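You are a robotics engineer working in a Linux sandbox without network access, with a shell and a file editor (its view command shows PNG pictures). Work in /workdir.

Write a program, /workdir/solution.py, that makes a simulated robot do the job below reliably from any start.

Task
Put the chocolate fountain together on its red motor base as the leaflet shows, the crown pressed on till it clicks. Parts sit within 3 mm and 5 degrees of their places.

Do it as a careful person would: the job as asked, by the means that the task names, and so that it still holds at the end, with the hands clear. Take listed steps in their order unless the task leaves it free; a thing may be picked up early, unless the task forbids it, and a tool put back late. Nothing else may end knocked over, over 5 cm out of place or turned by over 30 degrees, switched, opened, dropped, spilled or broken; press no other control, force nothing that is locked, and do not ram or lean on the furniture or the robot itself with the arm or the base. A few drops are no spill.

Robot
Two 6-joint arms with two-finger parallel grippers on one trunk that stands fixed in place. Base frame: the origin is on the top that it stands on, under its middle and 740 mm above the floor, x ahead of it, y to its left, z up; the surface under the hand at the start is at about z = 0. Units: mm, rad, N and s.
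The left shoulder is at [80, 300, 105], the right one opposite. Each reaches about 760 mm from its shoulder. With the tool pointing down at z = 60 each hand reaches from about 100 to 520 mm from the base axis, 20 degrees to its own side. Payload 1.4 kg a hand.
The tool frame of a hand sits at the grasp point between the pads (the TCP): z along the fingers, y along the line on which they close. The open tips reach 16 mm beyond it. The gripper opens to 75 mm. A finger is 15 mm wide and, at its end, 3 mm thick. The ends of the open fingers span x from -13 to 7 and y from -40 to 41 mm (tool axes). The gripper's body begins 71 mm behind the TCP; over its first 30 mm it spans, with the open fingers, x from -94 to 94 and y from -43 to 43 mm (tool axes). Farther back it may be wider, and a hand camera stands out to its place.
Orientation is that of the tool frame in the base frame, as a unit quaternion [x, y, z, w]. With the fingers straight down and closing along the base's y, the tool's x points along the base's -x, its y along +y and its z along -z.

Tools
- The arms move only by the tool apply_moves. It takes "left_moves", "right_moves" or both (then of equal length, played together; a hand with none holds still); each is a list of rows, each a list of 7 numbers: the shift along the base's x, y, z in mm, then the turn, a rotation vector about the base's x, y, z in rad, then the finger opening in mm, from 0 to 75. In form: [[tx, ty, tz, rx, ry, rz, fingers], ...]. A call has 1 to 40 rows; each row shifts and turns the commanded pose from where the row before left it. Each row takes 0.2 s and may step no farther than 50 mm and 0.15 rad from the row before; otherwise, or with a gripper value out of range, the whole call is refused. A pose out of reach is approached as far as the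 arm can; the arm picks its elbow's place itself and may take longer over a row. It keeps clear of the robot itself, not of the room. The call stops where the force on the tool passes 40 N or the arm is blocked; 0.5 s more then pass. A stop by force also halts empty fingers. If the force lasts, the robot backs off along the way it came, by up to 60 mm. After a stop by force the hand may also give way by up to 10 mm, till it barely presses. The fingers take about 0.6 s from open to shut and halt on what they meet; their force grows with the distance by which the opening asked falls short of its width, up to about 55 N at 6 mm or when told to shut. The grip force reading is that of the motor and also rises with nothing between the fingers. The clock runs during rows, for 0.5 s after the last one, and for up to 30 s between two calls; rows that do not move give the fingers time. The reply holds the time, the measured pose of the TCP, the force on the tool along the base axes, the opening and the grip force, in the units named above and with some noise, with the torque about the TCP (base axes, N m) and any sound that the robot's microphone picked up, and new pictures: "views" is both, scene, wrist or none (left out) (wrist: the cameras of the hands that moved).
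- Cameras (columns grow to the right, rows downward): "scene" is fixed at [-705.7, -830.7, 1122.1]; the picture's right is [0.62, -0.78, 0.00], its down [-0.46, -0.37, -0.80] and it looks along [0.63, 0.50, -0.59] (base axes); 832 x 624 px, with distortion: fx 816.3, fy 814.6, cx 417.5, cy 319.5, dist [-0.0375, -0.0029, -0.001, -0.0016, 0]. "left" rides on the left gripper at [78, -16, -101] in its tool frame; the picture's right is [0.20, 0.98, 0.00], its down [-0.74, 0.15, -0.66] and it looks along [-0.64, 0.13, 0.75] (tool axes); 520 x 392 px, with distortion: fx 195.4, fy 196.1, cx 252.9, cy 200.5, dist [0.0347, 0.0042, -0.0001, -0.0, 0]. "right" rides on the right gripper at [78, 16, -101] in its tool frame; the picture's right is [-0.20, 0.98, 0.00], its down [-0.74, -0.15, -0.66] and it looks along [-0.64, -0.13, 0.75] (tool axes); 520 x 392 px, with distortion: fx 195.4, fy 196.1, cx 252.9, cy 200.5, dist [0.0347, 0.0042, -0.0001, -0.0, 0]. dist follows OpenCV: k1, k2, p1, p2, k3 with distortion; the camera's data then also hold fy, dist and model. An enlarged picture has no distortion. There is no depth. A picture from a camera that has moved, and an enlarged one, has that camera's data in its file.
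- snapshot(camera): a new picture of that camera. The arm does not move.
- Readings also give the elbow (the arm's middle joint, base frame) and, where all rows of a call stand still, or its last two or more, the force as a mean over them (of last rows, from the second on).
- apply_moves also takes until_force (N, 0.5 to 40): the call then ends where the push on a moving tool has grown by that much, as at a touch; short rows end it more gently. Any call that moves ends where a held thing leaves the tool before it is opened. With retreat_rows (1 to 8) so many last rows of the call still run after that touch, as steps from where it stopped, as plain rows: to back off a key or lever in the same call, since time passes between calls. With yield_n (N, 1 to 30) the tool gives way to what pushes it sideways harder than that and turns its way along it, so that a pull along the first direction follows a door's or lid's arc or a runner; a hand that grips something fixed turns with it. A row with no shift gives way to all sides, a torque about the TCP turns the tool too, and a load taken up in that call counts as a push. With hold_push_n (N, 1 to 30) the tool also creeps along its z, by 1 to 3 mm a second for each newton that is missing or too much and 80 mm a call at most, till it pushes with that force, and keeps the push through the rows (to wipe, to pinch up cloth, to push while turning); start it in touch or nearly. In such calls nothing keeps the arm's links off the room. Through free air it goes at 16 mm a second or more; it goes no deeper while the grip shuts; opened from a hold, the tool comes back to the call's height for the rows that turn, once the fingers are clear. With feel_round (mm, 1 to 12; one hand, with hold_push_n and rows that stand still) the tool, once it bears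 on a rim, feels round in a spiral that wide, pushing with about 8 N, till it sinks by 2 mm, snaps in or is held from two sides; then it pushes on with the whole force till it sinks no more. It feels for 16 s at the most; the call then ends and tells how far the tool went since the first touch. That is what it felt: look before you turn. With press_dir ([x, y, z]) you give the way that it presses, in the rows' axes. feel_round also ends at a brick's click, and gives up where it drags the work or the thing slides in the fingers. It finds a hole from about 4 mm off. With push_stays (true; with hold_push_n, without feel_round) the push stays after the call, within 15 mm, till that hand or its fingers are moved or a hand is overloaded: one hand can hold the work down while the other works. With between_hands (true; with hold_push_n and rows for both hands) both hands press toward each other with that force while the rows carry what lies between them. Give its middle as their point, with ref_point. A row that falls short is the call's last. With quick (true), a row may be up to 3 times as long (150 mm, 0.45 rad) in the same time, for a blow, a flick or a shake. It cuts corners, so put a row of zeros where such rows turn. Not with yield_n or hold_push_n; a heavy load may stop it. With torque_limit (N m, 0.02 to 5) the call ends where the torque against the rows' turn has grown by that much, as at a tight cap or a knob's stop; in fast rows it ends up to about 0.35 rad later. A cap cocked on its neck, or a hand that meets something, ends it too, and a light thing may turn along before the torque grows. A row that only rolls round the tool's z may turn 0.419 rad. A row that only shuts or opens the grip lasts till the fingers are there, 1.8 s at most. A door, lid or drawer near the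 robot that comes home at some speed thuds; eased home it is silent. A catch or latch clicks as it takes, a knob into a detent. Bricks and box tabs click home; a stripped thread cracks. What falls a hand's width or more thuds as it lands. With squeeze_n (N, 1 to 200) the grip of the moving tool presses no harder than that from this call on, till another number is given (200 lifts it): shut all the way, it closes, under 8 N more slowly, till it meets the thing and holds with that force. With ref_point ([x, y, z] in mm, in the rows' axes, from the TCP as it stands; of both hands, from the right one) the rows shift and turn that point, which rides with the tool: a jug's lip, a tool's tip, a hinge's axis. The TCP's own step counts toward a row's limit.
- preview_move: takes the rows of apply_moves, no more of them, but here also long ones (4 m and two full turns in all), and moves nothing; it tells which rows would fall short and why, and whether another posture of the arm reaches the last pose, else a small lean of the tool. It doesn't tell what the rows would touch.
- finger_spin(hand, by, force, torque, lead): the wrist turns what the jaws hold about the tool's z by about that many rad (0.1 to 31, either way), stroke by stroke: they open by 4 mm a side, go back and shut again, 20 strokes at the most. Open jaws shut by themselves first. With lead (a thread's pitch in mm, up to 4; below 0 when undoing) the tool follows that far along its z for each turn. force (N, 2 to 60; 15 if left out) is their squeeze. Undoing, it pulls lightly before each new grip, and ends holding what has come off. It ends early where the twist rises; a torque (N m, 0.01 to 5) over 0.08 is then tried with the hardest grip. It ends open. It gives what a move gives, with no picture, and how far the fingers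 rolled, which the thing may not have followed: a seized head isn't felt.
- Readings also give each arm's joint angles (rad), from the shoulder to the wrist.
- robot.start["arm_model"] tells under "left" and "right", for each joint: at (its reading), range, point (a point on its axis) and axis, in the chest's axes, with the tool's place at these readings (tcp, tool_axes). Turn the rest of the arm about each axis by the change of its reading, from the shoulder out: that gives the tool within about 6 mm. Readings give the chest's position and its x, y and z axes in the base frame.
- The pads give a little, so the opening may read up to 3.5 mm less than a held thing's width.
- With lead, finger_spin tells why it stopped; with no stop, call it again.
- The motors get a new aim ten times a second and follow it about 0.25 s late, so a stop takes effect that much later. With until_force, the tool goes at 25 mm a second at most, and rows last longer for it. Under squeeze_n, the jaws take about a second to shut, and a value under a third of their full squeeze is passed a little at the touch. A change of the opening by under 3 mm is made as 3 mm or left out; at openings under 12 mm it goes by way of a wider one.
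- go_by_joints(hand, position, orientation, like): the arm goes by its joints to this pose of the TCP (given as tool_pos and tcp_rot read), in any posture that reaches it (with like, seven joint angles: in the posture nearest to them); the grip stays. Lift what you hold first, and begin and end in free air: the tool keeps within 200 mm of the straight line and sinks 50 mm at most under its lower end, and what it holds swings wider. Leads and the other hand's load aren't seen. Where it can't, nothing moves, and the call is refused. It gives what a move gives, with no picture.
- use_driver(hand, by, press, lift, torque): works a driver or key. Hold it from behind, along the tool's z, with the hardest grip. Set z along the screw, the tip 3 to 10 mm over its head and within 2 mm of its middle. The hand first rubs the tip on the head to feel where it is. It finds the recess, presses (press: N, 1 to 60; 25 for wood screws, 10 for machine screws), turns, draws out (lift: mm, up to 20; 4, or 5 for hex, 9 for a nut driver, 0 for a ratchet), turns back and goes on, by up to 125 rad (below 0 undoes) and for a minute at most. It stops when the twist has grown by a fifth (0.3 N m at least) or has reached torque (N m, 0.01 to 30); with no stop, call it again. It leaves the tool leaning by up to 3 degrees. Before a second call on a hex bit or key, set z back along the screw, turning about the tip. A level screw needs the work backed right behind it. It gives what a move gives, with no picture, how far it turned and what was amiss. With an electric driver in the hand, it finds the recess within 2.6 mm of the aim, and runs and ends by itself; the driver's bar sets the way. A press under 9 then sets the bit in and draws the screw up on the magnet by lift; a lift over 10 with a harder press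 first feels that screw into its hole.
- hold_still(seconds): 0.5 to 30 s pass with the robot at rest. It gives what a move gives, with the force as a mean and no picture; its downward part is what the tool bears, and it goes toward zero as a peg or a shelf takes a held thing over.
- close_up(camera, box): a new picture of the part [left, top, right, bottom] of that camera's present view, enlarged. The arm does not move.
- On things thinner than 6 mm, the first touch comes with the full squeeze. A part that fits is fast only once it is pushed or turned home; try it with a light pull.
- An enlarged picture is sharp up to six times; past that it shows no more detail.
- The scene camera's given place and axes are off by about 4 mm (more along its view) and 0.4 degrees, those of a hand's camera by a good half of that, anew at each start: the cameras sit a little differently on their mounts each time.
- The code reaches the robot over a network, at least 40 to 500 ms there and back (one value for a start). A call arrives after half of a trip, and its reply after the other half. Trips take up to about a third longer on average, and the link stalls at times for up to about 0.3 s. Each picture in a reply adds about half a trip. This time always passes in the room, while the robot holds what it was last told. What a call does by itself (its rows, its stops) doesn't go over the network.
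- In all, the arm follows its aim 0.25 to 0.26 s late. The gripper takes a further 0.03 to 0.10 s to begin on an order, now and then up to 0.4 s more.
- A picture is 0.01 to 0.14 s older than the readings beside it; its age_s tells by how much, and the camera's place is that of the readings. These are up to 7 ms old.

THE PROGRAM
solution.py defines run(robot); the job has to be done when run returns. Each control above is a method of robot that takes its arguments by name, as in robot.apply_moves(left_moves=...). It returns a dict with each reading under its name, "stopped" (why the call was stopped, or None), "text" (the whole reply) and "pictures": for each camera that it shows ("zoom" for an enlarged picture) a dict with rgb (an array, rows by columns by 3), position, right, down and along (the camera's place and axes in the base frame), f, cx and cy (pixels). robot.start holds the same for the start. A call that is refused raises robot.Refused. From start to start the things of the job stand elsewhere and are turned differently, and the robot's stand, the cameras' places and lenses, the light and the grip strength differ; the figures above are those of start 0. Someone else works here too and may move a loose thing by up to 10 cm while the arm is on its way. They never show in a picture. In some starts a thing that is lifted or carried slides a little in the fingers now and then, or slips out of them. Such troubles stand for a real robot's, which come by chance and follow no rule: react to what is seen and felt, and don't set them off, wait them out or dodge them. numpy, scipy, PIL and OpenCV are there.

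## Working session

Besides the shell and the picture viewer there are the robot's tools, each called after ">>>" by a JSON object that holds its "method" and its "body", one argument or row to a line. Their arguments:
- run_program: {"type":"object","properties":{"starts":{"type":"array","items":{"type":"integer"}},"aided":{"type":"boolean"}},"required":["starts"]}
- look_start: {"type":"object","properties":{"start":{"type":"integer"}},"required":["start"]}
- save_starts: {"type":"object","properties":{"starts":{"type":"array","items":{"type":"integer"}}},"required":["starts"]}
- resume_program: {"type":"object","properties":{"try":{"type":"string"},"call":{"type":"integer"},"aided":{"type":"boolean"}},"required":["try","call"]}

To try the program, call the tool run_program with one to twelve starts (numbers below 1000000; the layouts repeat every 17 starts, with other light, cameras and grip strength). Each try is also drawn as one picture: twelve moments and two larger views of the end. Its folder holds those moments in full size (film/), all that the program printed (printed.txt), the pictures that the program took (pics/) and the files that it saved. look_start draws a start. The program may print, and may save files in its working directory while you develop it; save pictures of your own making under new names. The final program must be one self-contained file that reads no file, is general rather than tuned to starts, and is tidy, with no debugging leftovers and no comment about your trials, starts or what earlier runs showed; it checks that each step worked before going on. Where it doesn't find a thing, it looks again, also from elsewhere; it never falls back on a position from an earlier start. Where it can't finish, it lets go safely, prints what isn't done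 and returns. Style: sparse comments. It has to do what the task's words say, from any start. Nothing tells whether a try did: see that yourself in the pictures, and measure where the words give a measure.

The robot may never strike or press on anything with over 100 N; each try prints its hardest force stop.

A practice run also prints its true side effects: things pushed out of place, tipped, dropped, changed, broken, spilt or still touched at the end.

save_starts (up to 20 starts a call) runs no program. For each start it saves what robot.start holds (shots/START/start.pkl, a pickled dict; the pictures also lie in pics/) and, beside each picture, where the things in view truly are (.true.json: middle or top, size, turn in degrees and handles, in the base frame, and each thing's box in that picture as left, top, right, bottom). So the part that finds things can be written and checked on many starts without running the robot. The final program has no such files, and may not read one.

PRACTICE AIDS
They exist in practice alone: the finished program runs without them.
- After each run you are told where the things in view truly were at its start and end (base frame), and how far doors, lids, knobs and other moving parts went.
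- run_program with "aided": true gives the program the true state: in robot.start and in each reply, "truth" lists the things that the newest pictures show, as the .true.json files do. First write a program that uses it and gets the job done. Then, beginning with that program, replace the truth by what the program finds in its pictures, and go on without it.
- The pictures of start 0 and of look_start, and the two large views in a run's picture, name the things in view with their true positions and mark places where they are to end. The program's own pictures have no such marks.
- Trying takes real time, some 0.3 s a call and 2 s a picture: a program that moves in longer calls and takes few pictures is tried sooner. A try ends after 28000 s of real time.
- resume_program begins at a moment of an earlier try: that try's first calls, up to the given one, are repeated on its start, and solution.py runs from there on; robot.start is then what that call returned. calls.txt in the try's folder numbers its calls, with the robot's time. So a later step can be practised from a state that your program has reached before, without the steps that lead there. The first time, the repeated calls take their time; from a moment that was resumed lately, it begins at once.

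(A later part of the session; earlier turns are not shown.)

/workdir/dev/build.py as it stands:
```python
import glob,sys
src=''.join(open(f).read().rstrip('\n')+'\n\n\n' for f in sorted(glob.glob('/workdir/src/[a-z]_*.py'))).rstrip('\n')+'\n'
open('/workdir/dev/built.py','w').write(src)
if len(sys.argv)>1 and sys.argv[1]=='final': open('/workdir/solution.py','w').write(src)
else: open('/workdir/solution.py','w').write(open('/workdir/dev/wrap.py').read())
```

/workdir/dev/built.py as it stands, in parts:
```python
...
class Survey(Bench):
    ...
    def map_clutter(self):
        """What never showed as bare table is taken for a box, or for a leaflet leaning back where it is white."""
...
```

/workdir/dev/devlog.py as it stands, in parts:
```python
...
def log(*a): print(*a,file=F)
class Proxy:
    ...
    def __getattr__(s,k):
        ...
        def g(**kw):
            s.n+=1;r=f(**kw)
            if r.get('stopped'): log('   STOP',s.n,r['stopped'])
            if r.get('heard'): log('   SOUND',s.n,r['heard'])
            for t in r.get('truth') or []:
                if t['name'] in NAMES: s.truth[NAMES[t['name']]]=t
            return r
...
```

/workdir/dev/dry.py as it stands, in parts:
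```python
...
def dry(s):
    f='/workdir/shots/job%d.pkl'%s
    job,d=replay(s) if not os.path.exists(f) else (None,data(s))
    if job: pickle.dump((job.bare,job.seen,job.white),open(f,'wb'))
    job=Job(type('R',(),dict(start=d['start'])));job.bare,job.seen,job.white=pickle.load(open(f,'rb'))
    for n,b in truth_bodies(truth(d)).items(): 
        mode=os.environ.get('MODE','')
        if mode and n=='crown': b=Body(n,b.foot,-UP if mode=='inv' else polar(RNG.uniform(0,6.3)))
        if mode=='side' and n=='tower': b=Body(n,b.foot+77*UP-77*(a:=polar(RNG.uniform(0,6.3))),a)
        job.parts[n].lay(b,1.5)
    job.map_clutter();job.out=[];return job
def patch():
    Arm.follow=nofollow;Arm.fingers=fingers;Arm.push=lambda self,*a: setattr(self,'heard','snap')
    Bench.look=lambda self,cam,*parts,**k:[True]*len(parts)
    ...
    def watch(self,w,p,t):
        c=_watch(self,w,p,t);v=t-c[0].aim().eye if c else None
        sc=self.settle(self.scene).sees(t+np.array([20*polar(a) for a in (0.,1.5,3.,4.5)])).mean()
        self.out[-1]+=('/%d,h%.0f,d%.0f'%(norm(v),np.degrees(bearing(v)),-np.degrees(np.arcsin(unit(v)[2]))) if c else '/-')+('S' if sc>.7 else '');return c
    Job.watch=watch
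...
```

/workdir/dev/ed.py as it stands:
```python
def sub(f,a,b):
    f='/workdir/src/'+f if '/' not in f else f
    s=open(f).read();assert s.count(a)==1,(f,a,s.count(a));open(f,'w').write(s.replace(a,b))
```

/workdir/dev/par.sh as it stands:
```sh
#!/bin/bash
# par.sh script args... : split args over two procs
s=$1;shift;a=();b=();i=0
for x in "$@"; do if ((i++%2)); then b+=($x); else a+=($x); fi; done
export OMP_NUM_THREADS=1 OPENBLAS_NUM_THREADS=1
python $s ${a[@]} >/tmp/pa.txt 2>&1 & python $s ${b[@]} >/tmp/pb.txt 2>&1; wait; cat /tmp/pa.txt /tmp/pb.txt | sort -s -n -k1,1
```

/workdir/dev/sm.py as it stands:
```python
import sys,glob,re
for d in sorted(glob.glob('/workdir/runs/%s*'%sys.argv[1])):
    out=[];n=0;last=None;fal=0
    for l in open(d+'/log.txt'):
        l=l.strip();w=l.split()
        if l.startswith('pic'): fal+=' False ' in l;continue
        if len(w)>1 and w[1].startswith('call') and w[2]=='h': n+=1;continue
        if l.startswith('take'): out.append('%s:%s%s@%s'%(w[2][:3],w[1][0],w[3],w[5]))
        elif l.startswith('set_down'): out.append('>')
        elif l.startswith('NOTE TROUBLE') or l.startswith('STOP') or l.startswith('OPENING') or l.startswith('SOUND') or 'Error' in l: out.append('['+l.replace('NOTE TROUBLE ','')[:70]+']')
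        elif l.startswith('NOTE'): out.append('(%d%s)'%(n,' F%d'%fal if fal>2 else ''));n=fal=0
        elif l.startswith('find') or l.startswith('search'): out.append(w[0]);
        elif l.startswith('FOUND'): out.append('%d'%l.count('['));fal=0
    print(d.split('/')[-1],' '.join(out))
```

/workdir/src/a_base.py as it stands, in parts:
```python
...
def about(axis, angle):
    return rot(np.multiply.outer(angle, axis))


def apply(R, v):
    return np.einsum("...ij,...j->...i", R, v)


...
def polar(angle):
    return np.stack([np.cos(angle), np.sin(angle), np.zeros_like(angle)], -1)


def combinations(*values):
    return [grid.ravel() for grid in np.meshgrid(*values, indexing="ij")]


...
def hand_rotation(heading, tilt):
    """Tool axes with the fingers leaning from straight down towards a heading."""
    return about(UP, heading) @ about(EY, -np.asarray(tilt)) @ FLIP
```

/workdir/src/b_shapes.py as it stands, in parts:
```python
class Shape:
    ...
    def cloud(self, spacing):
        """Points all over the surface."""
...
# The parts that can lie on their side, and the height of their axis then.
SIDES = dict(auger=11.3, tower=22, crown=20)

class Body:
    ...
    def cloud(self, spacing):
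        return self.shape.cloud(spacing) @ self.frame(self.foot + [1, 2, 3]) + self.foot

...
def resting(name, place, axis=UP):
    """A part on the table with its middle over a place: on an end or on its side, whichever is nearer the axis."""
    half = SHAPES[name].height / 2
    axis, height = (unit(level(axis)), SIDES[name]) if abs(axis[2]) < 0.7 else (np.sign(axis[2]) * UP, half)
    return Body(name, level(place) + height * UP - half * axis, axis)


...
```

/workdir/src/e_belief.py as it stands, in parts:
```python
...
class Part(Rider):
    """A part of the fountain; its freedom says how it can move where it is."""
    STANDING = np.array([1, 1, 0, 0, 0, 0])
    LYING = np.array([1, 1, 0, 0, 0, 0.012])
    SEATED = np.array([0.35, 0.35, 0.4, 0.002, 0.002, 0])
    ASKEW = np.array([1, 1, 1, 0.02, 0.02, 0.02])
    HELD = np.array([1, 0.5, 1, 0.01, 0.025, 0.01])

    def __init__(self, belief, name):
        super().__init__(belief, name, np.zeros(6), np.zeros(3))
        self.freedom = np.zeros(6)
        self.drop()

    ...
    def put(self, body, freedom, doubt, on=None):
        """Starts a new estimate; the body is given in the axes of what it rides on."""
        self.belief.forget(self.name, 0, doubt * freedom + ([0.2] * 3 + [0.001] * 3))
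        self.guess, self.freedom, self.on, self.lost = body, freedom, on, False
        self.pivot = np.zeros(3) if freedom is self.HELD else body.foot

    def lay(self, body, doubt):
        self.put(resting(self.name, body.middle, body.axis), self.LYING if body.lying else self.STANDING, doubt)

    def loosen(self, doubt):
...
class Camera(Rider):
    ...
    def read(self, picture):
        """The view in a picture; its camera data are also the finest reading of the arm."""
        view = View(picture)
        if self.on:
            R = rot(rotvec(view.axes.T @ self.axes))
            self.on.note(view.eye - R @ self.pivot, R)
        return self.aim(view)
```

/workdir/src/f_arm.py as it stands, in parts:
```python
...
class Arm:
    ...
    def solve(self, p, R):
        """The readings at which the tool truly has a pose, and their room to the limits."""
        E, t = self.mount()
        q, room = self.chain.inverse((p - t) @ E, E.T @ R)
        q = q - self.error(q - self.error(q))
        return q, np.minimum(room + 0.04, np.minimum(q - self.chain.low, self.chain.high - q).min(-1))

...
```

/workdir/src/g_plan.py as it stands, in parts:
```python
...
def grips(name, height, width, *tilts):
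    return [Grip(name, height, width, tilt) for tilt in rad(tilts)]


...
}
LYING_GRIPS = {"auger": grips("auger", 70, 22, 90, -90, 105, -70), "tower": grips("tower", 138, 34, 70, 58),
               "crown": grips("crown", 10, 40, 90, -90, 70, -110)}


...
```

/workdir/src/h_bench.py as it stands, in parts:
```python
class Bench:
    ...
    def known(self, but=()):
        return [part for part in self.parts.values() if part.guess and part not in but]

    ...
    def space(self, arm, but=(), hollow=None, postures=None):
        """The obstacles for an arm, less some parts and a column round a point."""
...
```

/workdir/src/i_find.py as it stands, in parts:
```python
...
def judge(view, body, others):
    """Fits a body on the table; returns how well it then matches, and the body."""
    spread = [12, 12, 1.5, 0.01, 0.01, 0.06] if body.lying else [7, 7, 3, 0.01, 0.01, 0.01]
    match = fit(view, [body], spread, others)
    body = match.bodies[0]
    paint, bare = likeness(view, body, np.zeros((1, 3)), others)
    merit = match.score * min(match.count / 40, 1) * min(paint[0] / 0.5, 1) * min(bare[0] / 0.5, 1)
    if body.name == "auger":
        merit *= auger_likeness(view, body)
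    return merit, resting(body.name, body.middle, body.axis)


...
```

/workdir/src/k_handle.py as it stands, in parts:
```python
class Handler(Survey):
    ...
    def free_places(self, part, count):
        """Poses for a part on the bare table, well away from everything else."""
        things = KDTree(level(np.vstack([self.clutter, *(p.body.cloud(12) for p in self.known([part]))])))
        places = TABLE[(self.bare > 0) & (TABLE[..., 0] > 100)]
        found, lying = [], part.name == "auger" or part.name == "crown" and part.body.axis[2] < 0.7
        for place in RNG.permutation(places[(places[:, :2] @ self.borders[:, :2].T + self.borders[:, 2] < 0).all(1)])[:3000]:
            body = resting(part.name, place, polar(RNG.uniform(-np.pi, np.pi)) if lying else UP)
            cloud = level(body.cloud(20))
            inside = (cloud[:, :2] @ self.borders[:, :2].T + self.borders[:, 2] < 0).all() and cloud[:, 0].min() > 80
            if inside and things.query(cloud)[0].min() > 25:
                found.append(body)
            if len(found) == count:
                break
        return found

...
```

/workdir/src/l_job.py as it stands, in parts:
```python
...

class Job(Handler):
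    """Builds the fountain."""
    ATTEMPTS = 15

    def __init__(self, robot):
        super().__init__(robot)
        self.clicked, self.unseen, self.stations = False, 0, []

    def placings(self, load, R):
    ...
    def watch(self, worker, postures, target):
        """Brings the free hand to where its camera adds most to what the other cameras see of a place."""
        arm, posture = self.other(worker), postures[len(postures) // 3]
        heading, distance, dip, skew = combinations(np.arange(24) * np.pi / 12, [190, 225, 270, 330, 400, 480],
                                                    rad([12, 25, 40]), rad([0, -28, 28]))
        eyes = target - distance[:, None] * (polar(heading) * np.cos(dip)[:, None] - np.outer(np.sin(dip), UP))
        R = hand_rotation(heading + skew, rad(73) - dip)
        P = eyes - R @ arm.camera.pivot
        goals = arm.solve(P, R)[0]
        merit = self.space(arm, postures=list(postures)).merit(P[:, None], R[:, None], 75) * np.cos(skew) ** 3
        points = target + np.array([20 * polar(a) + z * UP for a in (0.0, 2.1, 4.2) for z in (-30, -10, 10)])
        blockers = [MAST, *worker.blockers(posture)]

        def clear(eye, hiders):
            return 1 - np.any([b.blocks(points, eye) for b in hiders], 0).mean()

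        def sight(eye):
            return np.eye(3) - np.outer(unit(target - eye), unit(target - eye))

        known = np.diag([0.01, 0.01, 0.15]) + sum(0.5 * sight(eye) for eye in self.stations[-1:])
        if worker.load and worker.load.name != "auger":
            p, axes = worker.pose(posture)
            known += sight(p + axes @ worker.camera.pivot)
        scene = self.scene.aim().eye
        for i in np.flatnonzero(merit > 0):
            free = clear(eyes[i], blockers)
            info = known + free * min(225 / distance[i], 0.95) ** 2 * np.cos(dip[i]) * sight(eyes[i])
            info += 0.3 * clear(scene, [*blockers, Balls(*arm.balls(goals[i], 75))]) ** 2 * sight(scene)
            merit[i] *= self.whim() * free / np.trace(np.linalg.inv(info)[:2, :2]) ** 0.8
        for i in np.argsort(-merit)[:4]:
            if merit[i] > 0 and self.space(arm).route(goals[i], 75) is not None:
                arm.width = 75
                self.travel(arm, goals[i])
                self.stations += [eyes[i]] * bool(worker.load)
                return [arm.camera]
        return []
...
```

```bash
cd /workdir/dev && python - <<'E'
from ed import sub
s=open('/workdir/src/l_job.py').read()
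i=s.index('        heading, distance, dip, skew = combinations');j=s.index('        points = target + np.array([20')
s=s[:i]+'''        eyes, P, R, framing = stations(arm.camera, target)
        goals = arm.solve(P, R)[0]
        merit = self.space(arm, postures=list(postures)).merit(P[:, None], R[:, None], 75) * framing
'''+s[j:]
s=s.replace('''            info = known + free * min(225 / distance[i], 0.95) ** 2 * np.cos(dip[i]) * sight(eyes[i])
''','''            info = known + free * min(225 / norm(target - eyes[i]), 0.95) ** 2 * sight(eyes[i])
''')
s=s.replace('self.stations','self.outposts')
s=s.replace('''class Job(Handler):''','''def stations(camera, target):
    """Places from where a hand's camera sees a target, the tool poses for them, and how well each frames it."""
    heading, distance, dip, skew, lift, roll = combinations(np.arange(24) * np.pi / 12, [190, 225, 270, 340, 440],
                                                            rad([12, 24, 36]), rad([0, -28, 28]), rad([0, 18]),
                                                            rad([0, -50, 50, -95, 95]))
    ways = polar(heading) * np.cos(dip)[:, None] - np.outer(np.sin(dip), UP)
    eyes = target - distance[:, None] * ways
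    R = hand_rotation(heading + skew, rad(73) - dip + lift) @ about(about(EY, rad(-17)) @ UP, roll)
    x, y, z = camera.axes @ apply(R.transpose(0, 2, 1), ways).T
    framing = np.clip((1.05 - np.abs(x / z)) / 0.7, 0, 1) * np.clip((0.9 + y / z) / 0.4, 0, 1) * (y / z < -0.2)
    return eyes, eyes - R @ camera.pivot, R, framing * np.cos(dip)


class Job(Handler):''')
open('/workdir/src/l_job.py','w').write(s)
sub('/workdir/dev/dry.py',"'/%d,h%.0f,d%.0f'%(norm(v),","'/r%.0f,%d,h%.0f,d%.0f'%(np.degrees(c[0].on.q[5]),norm(v),")
E
./par.sh dry.py $(seq 17 33) | cut -c1-350
```

```text
17 bas:l30(0.8)/r-3,270,h45,d12 tow:r50(1.0)/r-54,224,h-45,d12 lar:l48(1.0)/r99,225,h75,d12 med:l48(1.0)/r11,270,h60,d12 sma:l42(0.8)/r99,225,h75,d12 aug:l-90(0.5)> aug:l80(0.7)/r99,225,h75,d12S cro:r35(0.9)> cro:l42(0.9)/r99,225,h75,d12 18s
18 bas:l30(0.9)/r66,270,h105,d12 tow:l42(0.7)/r102,269,h105,d12S lar:l48(0.9)/r102,270,h105,d12 med:l35(0.6)/r102,270,h105,d12 sma:l42(1.0)/r86,225,h120,d12S aug:l-70(0.5)> aug:l80(0.7)/r85,270,h120,d12S cro:l42(0.9)/r102,270,h105,d12 11s
19 bas:l20(0.8)/r54,270,h75,d12 tow:l42(1.0)/r13,225,h75,d12 lar:l48(0.8)/r54,270,h75,d12 med:l42(1.0)/r54,270,h75,d12 sma:l42(0.9)/r101,225,h90,d12 aug:l90(0.5)> aug:l90(0.7)/r-103,225,h30,d36 cro:l42(0.9)/r101,225,h90,d12 15s
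20 bas:l20(0.8)/r-30,270,h45,d24 tow:r42(1.0)/r43,225,h-45,d24S lar:l44(0.7)/r-49,224,h45,d12 med:r42(0.8)/r23,225,h-45,d12 sma:r42(1.0)/r-1,224,h-60,d12 aug:l80(0.5)/r100,225,h90,d36 cro:r42(0.9)/r-1,225,h-60,d12 8s
21 bas:l30(0.9)/r-5,269,h60,d24 tow:r50(1.0)/r13,224,h-15,d36S lar:l48(1.0)/r9,225,h75,d12S med:l48(1.0)/r-44,224,h60,d12S sma:r54(0.7)/r-21,189,h-45,d12S aug:l80(0.5)/r95,224,h120,d24S cro:l42(0.9)/r9,225,h75,d12S 9s
22 bas:l30(0.8)/r11,270,h75,d12 tow:l42(0.9)/r9,225,h75,d12 lar:l48(0.9)/r9,225,h75,d12 med:l42(1.0)/r-3,270,h60,d12 sma:l42(1.0)/r99,224,h90,d12 aug:l90(0.4)/r105,224,h90,d36 cro:l42(0.6)/r9,225,h75,d12 10s
23 bas:l30(0.8)/r-2,269,h60,d12 tow:r58(0.9)/r-73,225,h-45,d12 lar:r35(0.9)> lar:l48(0.8)/r10,225,h75,d12 med:l42(1.0)/r-2,269,h60,d12 sma:l42(1.0)/r100,224,h90,d12 aug:l80(0.5)/r-1,225,h60,d12S cro:l42(0.9)/r10,225,h75,d12 12s
24 bas:r30(0.9)/r-5,270,h-60,d12 tow:r42(0.9)/r-4,224,h-60,d12 lar:r48(0.7)/r-4,225,h-60,d12 med:l48(0.8)/r15,224,h45,d12S sma:r42(1.0)/r-4,225,h-60,d12 aug:l90(0.5)/r-52,225,h15,d36 cro:r20(0.2)> cro:r42(0.9)/r-4,225,h-60,d12 13s
25 bas:l30(0.8)/r15,270,h75,d12S tow:r58(0.9)/r-31,225,h-30,d12S lar:l48(0.9)/r54,270,h75,d12 med:l42(1.0)/r15,270,h75,d12S sma:l42(1.0)/r101,224,h90,d12 aug:l-90(0.5)> aug:l80(0.7)/r80,190,h120,d12S cro:l42(0.8)/r101,224,h90,d12 14s
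26 bas:l20(0.8)/r0,270,h60,d24S tow:r42(1.0)/r15,224,h-30,d24S lar:l48(0.8)/r0,225,h60,d12S med:l42(1.0)/r0,225,h60,d12S sma:l42(1.0)/r0,225,h60,d12S aug:l90(0.7)> aug:l90(0.8)/r105,225,h120,d24S cro:r48(0.4)/r7,225,h-30,d12S 17s
27 bas:l20(0.9)/r53,270,h90,d12 tow:l42(1.0)/r14,225,h90,d12 lar:r54(0.7)/- med:l42(1.0)/r2,224,h75,d12 sma:l42(1.0)/r2,224,h75,d12 aug:l90(0.7)> aug:r80(0.7)/-S cro:l42(0.7)/r2,225,h75,d12 12s
28 bas:l20(0.8)/r55,270,h90,d12 tow:r50(1.0)/r-79,190,h-60,d12 lar:l44(0.7)/r55,270,h90,d12 med:l42(1.0)/r3,224,h75,d12 sma:r35(0.9)> sma:l42(1.0)/r3,224,h75,d12 aug:l90(0.6)> aug:r90(0.7)/r-30,189,h-30,d24S cro:l42(0.6)/r3,225,h75,d12 14s
29 bas:l20(0.8)/r3,270,h60,d12 tow:r42(1.0)/r-5,225,h-45,d24S lar:l48(0.8)/r3,224,h60,d12 med:l42(0.9)/r3,270,h60,d12 sma:l42(1.0)/r16,225,h75,d12 aug:l90(0.4)/r-102,225,h30,d36 cro:l42(0.7)/r16,225,h75,d12 10s
30 bas:r30(0.8)/r-15,270,h-75,d12S tow:r42(1.0)/r-13,225,h-75,d12 lar:l20(0.9)> lar:r48(1.0)/r-13,225,h-75,d12 med:r20(0.9)> med:r42(1.0)/r-0,270,h-60,d12 sma:r42(0.9)/r-13,225,h-75,d12 aug:l90(0.5)/r-49,224,h-0,d36 cro:r42(0.3)/r-13,224,h-75,d12S 16s
31 bas:l20(0.9)/r56,270,h90,d12S tow:l42(0.8)/r17,225,h90,d12S lar:l44(0.9)/r56,270,h90,d12 med:l42(0.9)/r-94,224,h60,d12S sma:l42(1.0)/r5,270,h75,d12S aug:l-70(0.7)> aug:r90(0.8)/r-24,190,h-30,d24 cro:l42(0.9)/r4,225,h75,d12S 13s
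32 bas:l30(0.8)/r3,270,h60,d12 tow:r42(1.0)/r-6,270,h-30,d24 lar:l48(0.9)/r96,225,h75,d12S med:l42(1.0)/r3,270,h60,d12 sma:l42(1.0)/r96,225,h75,d12S aug:l-90(0.5)> aug:l80(0.7)/r104,224,h120,d12S cro:l42(0.8)/r96,225,h75,d12S 15s
33 bas:r30(0.9)/r6,270,h-60,d12S tow:r42(0.4)/r6,270,h-60,d12S lar:r6(0.5)> lar:l48(0.8)/r40,225,h60,d12 med:r42(1.0)/r94,225,h-45,d12S sma:r42(0.8)/r55,225,h-45,d12S aug:l90(0.6)/r-53,190,h45,d36 cro:r42(0.7)/r55,225,h-45,d12S 14s
```

```bash
cd /workdir/dev && MODE=inv ./par.sh dry.py $(seq 17 33) | sed 's#/[^ ]*##g' | sed 's/^\([0-9]*\) .*aug:[^ ]* /\1 /' | cut -c1-250;  MODE=side ./par.sh dry.py $(seq 17 33) | sed 's#/[^ ]*##g' | sed 's/ \(bas\|lar\|med\|sma\|aug\):[^ ]*//g' | cut -c1-250
```

```text
17 cro:r-132(0.7)> cro:r90(0.9)> cro:l48(0.4) 18s
18 cro:l-128(0.3)> cro:l90(0.9)> cro:l48(0.4) 13s
19 cro:r-132(0.6)> cro:l48(0.4) 15s
20 cro:r-128(0.3)> cro:r90(0.9)> cro:r48(0.4) 12s
21 cro:l-128(0.3)> cro:l48(0.3) 11s
22 cro:r-132(0.7)> cro:r90(0.9)> cro:l48(0.4) 14s
23 cro:r-132(0.7)> cro:l48(0.4) 14s
24 cro:r-128(0.2)> cro:r-90(0.6)> cro:r48(0.4) 14s
25 cro:l-128(0.3)> cro:l90(0.9)> cro:l48(0.4) 18s
26 cro:r-128(0.2)> cro:r90(0.9)> cro:l48(0.4) 21s
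27 cro:r-132(0.6)> cro:l48(0.4) 14s
28 cro:r-132(0.7)> cro:l-90(0.9)> cro:l48(0.4) 17s
29 cro:r-128(0.3)> cro:r-90(0.9)> cro:l48(0.4) 16s
30 cro:r-128(0.2)> cro:l-90(0.9)> cro:r48(0.4) 22s
31 cro:r-132(0.7)> cro:l48(0.4) 17s
32 cro:r-132(0.2)> cro:l48(0.4) 18s
33 cro:r-128(0.2)> cro:r48(0.3) 17s
17 tow:l58(0.8) cro:r90(0.7)> cro:l48(0.4) 18s
18 [no hand can get at the tower] Trouble('no hand can get at the tower') install>install>attempt>fetch>relay 4s
19 [no hand can get at the tower] Trouble('no hand can get at the tower') install>install>attempt>fetch>relay 5s
20 [no hand can get at the tower] Trouble('no hand can get at the tower') install>install>attempt>fetch>relay 4s
21 [no hand can get at the tower] Trouble('no hand can get at the tower') install>install>attempt>fetch>relay 5s
22 tow:r70(0.6)> tow:l42(1.0) [no hand can get at the crown] Trouble('no hand can get at the crown') install>install>attempt>fetch>relay 27s
23 tow:l50(0.4) cro:l90(0.9)> cro:l48(0.4) 15s
24 tow:r58(0.8) cro:r48(0.4) 9s
25 tow:l58(0.6) [no hand can get at the crown] Trouble('no hand can get at the crown') install>install>attempt>fetch>relay 17s
26 [no hand can get at the tower] Trouble('no hand can get at the tower') install>install>attempt>fetch>relay 5s
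27 [no hand can get at the tower] Trouble('no hand can get at the tower') install>install>attempt>fetch>relay 4s
28 [no hand can get at the tower] Trouble('no hand can get at the tower') install>install>attempt>fetch>relay 4s
29 [no hand can get at the tower] Trouble('no hand can get at the tower') install>install>attempt>fetch>relay 5s
30 [no hand can get at the tower] Trouble('no hand can get at the tower') install>install>attempt>fetch>relay 5s
31 tow:l58(0.8) cro:l90(0.4)> cro:l48(0.4) 14s
32 [no hand can get at the tower] Trouble('no hand can get at the tower') install>install>attempt>fetch>relay 5s
33 tow:r58(0.5) cro:r48(0.4) 15s
```

```bash
cd /workdir/dev && python - <<'E'
from ed import sub
sub('g_plan.py','''LYING_GRIPS = {"auger": grips("auger", 70, 22, 90, -90, 105, -70), "tower": grips("tower", 138, 34, 70, 58),
''','''LYING_GRIPS = {"auger": grips("auger", 70, 22, 90, -90, 105, -70),
               "tower": grips("tower", 138, 34, 70, 58) + grips("tower", 78, 44, 90, -90, 110, -70),
''')
sub('k_handle.py','''        found, lying = [], part.name == "auger" or part.name == "crown" and part.body.axis[2] < 0.7
''','''        found, fallen = [], part.body.axis[2] < 0.7
''')
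sub('k_handle.py','''            body = resting(part.name, place, polar(''','''            lying = part.name == "auger" or fallen and (part.name == "crown" or part.name == "tower" and len(found) % 3)
            body = resting(part.name, place, polar(''')
sub('b_shapes.py','tower=22,','tower=23.5,')
sub('e_belief.py','''    SEATED = np''','''    TIPPED = np.array([1, 1, 0.1, 0.005, 0.005, 0.012])
    SEATED = np''')
sub('e_belief.py','''        self.put(resting(self.name, body.middle, body.axis), self.LYING if body.lying else self.STANDING, doubt)
''','''        freedom = self.STANDING if not body.lying else self.TIPPED if self.name == "tower" else self.LYING
        self.put(resting(self.name, body.middle, body.axis), freedom, doubt)
''')
sub('i_find.py','''    spread = [12, 12, 1.5, 0.01, 0.01, 0.06] if body.lying''','''    tip = 0.05 if body.name == "tower" else 0.01
    spread = [12, 12, 1.5, tip, tip, 0.06] if body.lying''')
sub('/workdir/dev/dry.py',"        job.parts[n].lay(b,1.5)","""        job.parts[n].lay(b,1.5)
    if os.environ.get('MODE')=='side':
        job.map_clutter();job.borders=ConvexHull(np.array([a.chain.foot for a in job.arms]+[x for p in job.known() for x in p.body.cloud(25)])[:,:2]).equations
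        for n in ('tower','crown'): job.parts[n].lay([b for b in job.free_places(job.parts[n],2) if b.lying][0],1.5)""")
E
MODE=side ./par.sh dry.py $(seq 17 33) | sed 's#/[^ ]*##g' | sed 's/ \(bas\|lar\|med\|sma\|aug\):[^ ]*//g' | cut -c1-250
```

```text
17 tow:r58(0.3) cro:r-90(0.8)> cro:l48(0.3) 15s
18 tow:l70(0.2)> tow:l42(1.0) cro:l-110(0.3)> cro:l48(0.5) 14s
19 tow:l-70(1.0)> tow:l58(0.8) cro:r90(0.7)> cro:l48(0.4) 17s
20 tow:r110(1.0)> tow:l58(0.8) cro:r90(0.9)> cro:r48(0.4) 16s
21 tow:r110(0.7)> tow:r58(0.8) cro:r-110(0.5)> cro:l48(0.4) 15s
22 tow:l58(0.8) cro:r90(0.7)> cro:l48(0.4) 11s
23 tow:r-70(0.2)> tow:r58(0.6) cro:l48(0.4) 14s
24 tow:l58(0.7)> tow:l42(1.0) cro:r90(0.2)> cro:r48(0.5) 17s
25 tow:l-90(0.9)> tow:l58(0.7) cro:r90(0.6)> cro:l48(0.4) 17s
26 tow:r110(0.1)> tow:l-90(0.9)> tow:l58(0.8) cro:r90(0.6)> cro:l48(0.4) 25s
27 tow:l110(0.9)> tow:r58(0.8) cro:l90(0.7)> cro:l48(0.4) 16s
28 tow:l58(0.7) cro:r-90(0.9)> cro:l48(0.4) 14s
29 tow:r58(0.5) cro:r90(0.9)> cro:r48(0.4) 11s
30 tow:l90(0.5)> tow:l58(0.8) [no hand can get at the crown] Trouble('no hand can get at the crown') install>install>attempt>fetch>relay 21s
31 tow:l58(0.0)> tow:r50(1.0) [no hand can get at the crown] Trouble('no hand can get at the crown') install>install>attempt>fetch>relay 15s
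32 tow:r90(0.9)> tow:r58(0.6) cro:r-90(0.9)> cro:l48(0.4) 22s
33 tow:r110(0.8)> tow:l58(0.8) cro:r-90(0.9)> cro:r48(0.4) 18s
```

```bash
cd /workdir/dev && python - <<'E'
from ed import sub
sub('g_plan.py','grips("crown", 10, 40, 90, -90, 70, -110)','grips("crown", 10, 40, 90, -90, 115, -115, 62, -62)')
sub('/workdir/dev/devlog.py',"""            if r.get('heard')""","""            for kk in r:
                if 'out of reach' in kk: log('   STOP',s.n,'SHORT',r[kk])
            if r.get('heard')""")
E
cd .. && python dev/build.py && cat dev/cfg.json
```

```text
{"wrap":["install","take","put_on","set_down","recover","search","find"]}
```

>>> {"method": "run_program", "body": {
  "starts": [9,11,12,15],
  "aided": true
}}

```text
start 9: the program ran to its end; ended at 1115 s after 631 calls; force stops 0; side effects: none; picture: runs/041_start9/film.png
truly, at the start (base frame, mm): fountain motor base middle [289.0, 127.0, 51.0], turned 166.0 degrees; fountain basin middle [249.0, 360.0, 19.0], turned 79.0 degrees; fountain tower middle [121.0, 86.0, 77.0], turned 8.0 degrees; large fountain tier middle [140.0, -55.0, 17.0], turned 100.0 degrees; medium fountain tier middle [198.0, -225.0, 17.0], turned 111.0 degrees; small fountain tier middle [348.0, -170.0, 17.0], turned -166.0 degrees; fountain auger middle [413.0, 319.0, 11.0], turned -4.0 degrees; fountain crown middle [372.0, -308.0, 10.0], turned -169.0 degrees; black filter foam middle [375.0, -385.0, 45.0], turned -90.0 degrees; filter grid middle [235.0, -366.0, 50.0], turned -90.0 degrees; blue filter foam middle [375.0, -475.0, 45.0], turned -90.0 degrees; filter grid middle [235.0, -411.0, 50.0], turned -90.0 degrees; drip stand middle [235.0, -415.0, 13.0], turned -90.0 degrees; chocolate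 fountain leaflet middle [567.0, 121.0, 133.0], turned -92.0 degrees; carbon cartridge middle [375.0, -560.0, 45.0], turned -90.0 degrees; aquarium filter leaflet middle [581.0, -640.0, 133.0], turned -90.0 degrees
truly, at the end (base frame, mm): fountain motor base middle [289.0, 127.0, 51.0], turned 166.0 degrees; fountain basin middle [290.0, 127.0, 85.0], turned -1.0 degrees; fountain tower middle [291.0, 128.0, 146.0], turned -11.0 degrees; large fountain tier middle [292.0, 128.0, 130.0], turned 147.0 degrees; medium fountain tier middle [290.0, 128.0, 162.0], turned 146.0 degrees; small fountain tier middle [291.0, 128.0, 192.0], turned -136.0 degrees; fountain auger middle [290.0, 128.0, 168.0], turned -22.0 degrees; fountain crown middle [291.0, 128.0, 224.0], turned -80.0 degrees; filter grid middle [235.0, -411.0, 50.0], turned -90.0 degrees; filter grid middle [235.0, -366.0, 50.0], turned -90.0 degrees; blue filter foam middle [375.0, -475.0, 45.0], turned -90.0 degrees; black filter foam middle [375.0, -385.0, 45.0], turned -90.0 degrees; drip stand middle [235.0, -415.0, 13.0], turned -90.0 degrees; carbon cartridge middle [375.0, -560.0, 45.0], turned -90.0 degrees; filter case middle [235.0, -640.0, 60.0], turned -90.0 degrees; filter lid middle [375.0, -755.0, 28.0], turned -90.0 degrees
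DONE

start 11: the program ran to its end; ended at 1249 s after 805 calls; force stops 0; side effects: none; picture: runs/041_start11/film.png
truly, at the start (base frame, mm): fountain motor base middle [229.0, 237.0, 51.0], turned -37.0 degrees; fountain basin middle [157.0, 478.0, 19.0], turned -122.0 degrees; fountain tower middle [417.0, 96.0, 77.0], turned -101.0 degrees; large fountain tier middle [249.0, 49.0, 17.0], turned -93.0 degrees; medium fountain tier middle [436.0, -14.0, 17.0], turned 64.0 degrees; small fountain tier middle [561.0, -205.0, 17.0], turned 123.0 degrees; fountain auger middle [374.0, 497.0, 11.0], turned 20.0 degrees; fountain crown middle [407.0, 190.0, 10.0], turned -117.0 degrees; black filter foam middle [425.0, -285.0, 45.0], turned -90.0 degrees; blue filter foam middle [425.0, -375.0, 45.0], turned -90.0 degrees; filter grid middle [285.0, -311.0, 50.0], turned -90.0 degrees; filter grid middle [285.0, -266.0, 50.0], turned -90.0 degrees; filter impeller middle [285.0, -359.0, 27.0], turned -90.0 degrees; drip stand middle [285.0, -315.0, 13.0], turned -90.0 degrees; carbon cartridge middle [425.0, -460.0, 45.0], turned -90.0 degrees; chocolate fountain leaflet middle [633.0, 234.0, 133.0], turned -89.0 degrees
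truly, at the end (base frame, mm): fountain basin middle [228.0, 237.0, 85.0], turned 148.0 degrees; fountain tower middle [227.0, 237.0, 146.0], turned -75.0 degrees; large fountain tier middle [227.0, 237.0, 130.0], turned -81.0 degrees; medium fountain tier middle [228.0, 238.0, 162.0], turned 84.0 degrees; small fountain tier middle [227.0, 237.0, 192.0], turned 123.0 degrees; fountain auger middle [228.0, 236.0, 168.0], turned 95.0 degrees; fountain crown middle [227.0, 237.0, 224.0], turned 172.0 degrees; filter impeller middle [285.0, -359.0, 27.0], turned -90.0 degrees; filter grid middle [285.0, -311.0, 50.0], turned -90.0 degrees; filter case middle [285.0, -540.0, 60.0], turned -90.0 degrees; carbon cartridge middle [425.0, -460.0, 45.0], turned -90.0 degrees; filter grid middle [285.0, -266.0, 50.0], turned -90.0 degrees; blue filter foam middle [425.0, -375.0, 45.0], turned -90.0 degrees; drip stand middle [285.0, -315.0, 13.0], turned -90.0 degrees; black filter foam middle [425.0, -285.0, 45.0], turned -90.0 degrees; filter lid middle [425.0, -655.0, 28.0], turned -90.0 degrees
DONE

start 12: the program ran to its end; ended at 963 s after 612 calls; force stops 0; side effects: none; picture: runs/041_start12/film.png
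truly, at the start (base frame, mm): fountain motor base middle [320.0, 123.0, 51.0], turned 3.0 degrees; fountain basin middle [215.0, 364.0, 19.0], turned -97.0 degrees; fountain tower middle [393.0, -181.0, 77.0], turned 27.0 degrees; large fountain tier middle [157.0, 29.0, 17.0], turned -83.0 degrees; medium fountain tier middle [92.0, -132.0, 17.0], turned -128.0 degrees; small fountain tier middle [327.0, -91.0, 17.0], turned 86.0 degrees; fountain auger middle [459.0, 350.0, 11.0], turned -25.0 degrees; fountain crown middle [430.0, -42.0, 10.0], turned 27.0 degrees; black filter foam middle [425.0, -385.0, 45.0], turned -90.0 degrees; filter grid middle [285.0, -366.0, 50.0], turned -90.0 degrees; filter grid middle [285.0, -411.0, 50.0], turned -90.0 degrees; drip stand middle [285.0, -415.0, 13.0], turned -90.0 degrees; blue filter foam middle [425.0, -475.0, 45.0], turned -90.0 degrees; filter impeller middle [285.0, -459.0, 27.0], turned -90.0 degrees; chocolate fountain leaflet middle [635.0, 175.0, 133.0], turned -87.0 degrees; carbon cartridge middle [425.0, -560.0, 45.0], turned -90.0 degrees
truly, at the end (base frame, mm): fountain motor base middle [320.0, 123.0, 51.0], turned 3.0 degrees; fountain basin middle [320.0, 124.0, 85.0], turned 163.0 degrees; fountain tower middle [320.0, 124.0, 146.0], turned 69.0 degrees; large fountain tier middle [320.0, 124.0, 130.0], turned -76.0 degrees; medium fountain tier middle [320.0, 124.0, 162.0], turned -69.0 degrees; small fountain tier middle [320.0, 125.0, 192.0], turned 96.0 degrees; fountain auger middle [320.0, 124.0, 168.0], turned -23.0 degrees; fountain crown middle [320.0, 124.0, 224.0], turned -26.0 degrees; filter grid middle [285.0, -411.0, 50.0], turned -90.0 degrees; filter grid middle [285.0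, -366.0, 50.0], turned -90.0 degrees; filter impeller middle [285.0, -459.0, 27.0], turned -90.0 degrees; drip stand middle [285.0, -415.0, 13.0], turned -90.0 degrees; blue filter foam middle [425.0, -475.0, 45.0], turned -90.0 degrees; black filter foam middle [425.0, -385.0, 45.0], turned -90.0 degrees; carbon cartridge middle [425.0, -560.0, 45.0], turned -90.0 degrees; filter case middle [285.0, -640.0, 60.0], turned -90.0 degrees
DONE

start 15: the program ran to its end; ended at 705 s after 528 calls; force stops 0; side effects: none; picture: runs/041_start15/film.png
truly, at the start (base frame, mm): fountain motor base middle [328.0, 142.0, 51.0], turned -76.0 degrees; fountain basin middle [277.0, 362.0, 19.0], turned 103.0 degrees; fountain tower middle [442.0, 3.0, 77.0], turned -48.0 degrees; large fountain tier middle [154.0, -14.0, 17.0], turned 88.0 degrees; medium fountain tier middle [251.0, -170.0, 17.0], turned 167.0 degrees; small fountain tier middle [462.0, -131.0, 17.0], turned -113.0 degrees; fountain auger middle [482.0, 209.0, 11.0], turned -9.0 degrees; black filter foam middle [425.0, -385.0, 45.0], turned -90.0 degrees; filter grid middle [285.0, -366.0, 50.0], turned -90.0 degrees; filter grid middle [285.0, -411.0, 50.0], turned -90.0 degrees; drip stand middle [285.0, -415.0, 13.0], turned -90.0 degrees; blue filter foam middle [425.0, -475.0, 45.0], turned -90.0 degrees; filter impeller middle [285.0, -459.0, 27.0], turned -90.0 degrees; carbon cartridge middle [425.0, -560.0, 45.0], turned -90.0 degrees; chocolate fountain leaflet middle [631.0, 95.0, 133.0], turned -88.0 degrees; filter case middle [285.0, -640.0, 60.0], turned -90.0 degrees
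truly, at the end (base frame, mm): fountain motor base middle [328.0, 142.0, 51.0], turned -76.0 degrees; fountain basin middle [327.0, 142.0, 85.0], turned 33.0 degrees; fountain tower middle [327.0, 143.0, 146.0], turned -28.0 degrees; large fountain tier middle [328.0, 143.0, 130.0], turned 147.0 degrees; medium fountain tier middle [328.0, 143.0, 162.0], turned -156.0 degrees; small fountain tier middle [327.0, 143.0, 192.0], turned -93.0 degrees; fountain auger middle [328.0, 142.0, 168.0], turned -48.0 degrees; fountain crown middle [327.0, 143.0, 224.0], turned -42.0 degrees; blue filter foam middle [425.0, -475.0, 45.0], turned -90.0 degrees; black filter foam middle [425.0, -385.0, 45.0], turned -90.0 degrees; carbon cartridge middle [425.0, -560.0, 45.0], turned -90.0 degrees; filter case middle [285.0, -640.0, 60.0], turned -90.0 degrees; filter lid middle [425.0, -755.0, 28.0], turned -90.0 degrees
DONE
```

```bash
cd /workdir && python dev/sm.py 041 | cut -c1-1100
```

```text
041_start11 find 8 bas:l20@22 (6) tow:r50@73 (7) lar:l44@127 (12) med:l42@193 (9) sma:r35@255 > [STOP 268 stopped in row 9 (right hand): the held thing left the tool; ] [OPENING 268 38.9 10.9] [the small slipped in the fingers call 268] search (1) find sma:l48@283 (5) aug:l90@334 > aug:r90@364 [the auger would not go on its pin call 528] (60) [the auger would not go on its pin call 611] (30) [the auger would not go on its pin call 693] (30) search (0) aug:r90@707 (5) [the auger is not where it should be call 740] search (1) cro:l42@751 [SOUND 796 snap] (14)
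041_start12 find 8 bas:l20@22 (8) tow:r42@81 (10) lar:l48@146 [STOP 157 stopped in row 5 (left hand): the held thing left the tool; t] [OPENING 157 48.4 36.7] [the large slipped in the fingers call 157] [STOP 158 stopped in row 1 (left hand): the held thing left the tool; t] [the left arm was held up (stopped in row 1 (left hand): the held thing] lar:l54@162 [the large is not where it should be call 165] search (1) find lar:l48@175 [STOP 190 stopped in row 5 (left hand): the held thing left the tool; t] [OPENING 190 48.4 2.2] [the large slipped in the fingers call 190] search (0) find lar:l44@204 (10) med:l42@270 (13) sma:l42@342 (13) aug:l90@417 (12) cro:l42@502 [STOP 519 stopped in row 6 (left hand): the held thing left the tool; t] [OPENING 519 39.4 0.0] [the crown slipped in the fingers call 519] search (1) find cro:l42@533 (0) [SOUND 601 snap] (17)
041_start15 find 8 bas:l30@22 (7) tow:r42@77 (7) lar:l48@127 (11) med:l42@195 (13 F3) sma:l42@256 (9) aug:l-90@318 > aug:l80@355 (10) cro:l42@427 [SOUND 517 snap] (22)
041_start9 find 8 bas:l30@22 (6) tow:r42@73 (8) search (1) find lar:l48@140 (11) med:l42@207 (8) sma:l42@265 (6) aug:l90@318 > aug:l90@347 (13) search (1) find cro:r90@442 [the crown is not where it should be call 445] search (0) find cro:r48@468 (0) [SOUND 621 snap] (39)
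```

```bash
cd /workdir; ls; wc -l src/*; cat dev/cfg.json; cat solution.py; ls dev
```

```text
__pycache__
dev
lay.py
mont.py
pics
runs
shots
solution.py
src
start0
   85 src/a_base.py
  158 src/b_shapes.py
   65 src/c_kin.py
  177 src/d_vision.py
  134 src/e_belief.py
  154 src/f_arm.py
  148 src/g_plan.py
  121 src/h_bench.py
  111 src/i_find.py
  136 src/j_survey.py
  171 src/k_handle.py
  380 src/l_job.py
   11 src/m_run.py
 1851 total
{"wrap":["install","take","put_on","set_down","recover","search","find"]}
import sys,os,pickle,time,json,glob
sys.path.insert(0,'/workdir/dev')
import built as B
from built import *
import devlog
def run(robot):
    devlog.main(robot)
__pycache__
at.py
b2.py
build.py
built.py
bundle.py
c1.py
c2.py
cfg.json
cfg_std.json
crop.py
d1.py
d2.py
d3.py
d4.py
d5.py
d6.py
d7.py
d8.py
devlog.py
dry.py
ed.py
err1.pkl
err1.py
err1.txt
err2.py
err3.py
exp_close.py
exp_finger.py
exp_fric.py
exp_gather.py
exp_peek.py
exp_press.py
exp_short.py
exp_state.py
exp_stiff.py
exp_survey.py
fake.py
fr1.py
fr2.py
fr3.py
kin0.py
lg.py
load.py
par.sh
plot.py
raw1.py
reach.py
rect.py
s1.py
s2.py
s3.py
s4.py
s5.py
s6.py
show.py
sm.py
sv.py
t1.py
tip1.py
tip2.py
tip3.py
util.py
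v1.py
v2.py
v3.py
wrap.py
```

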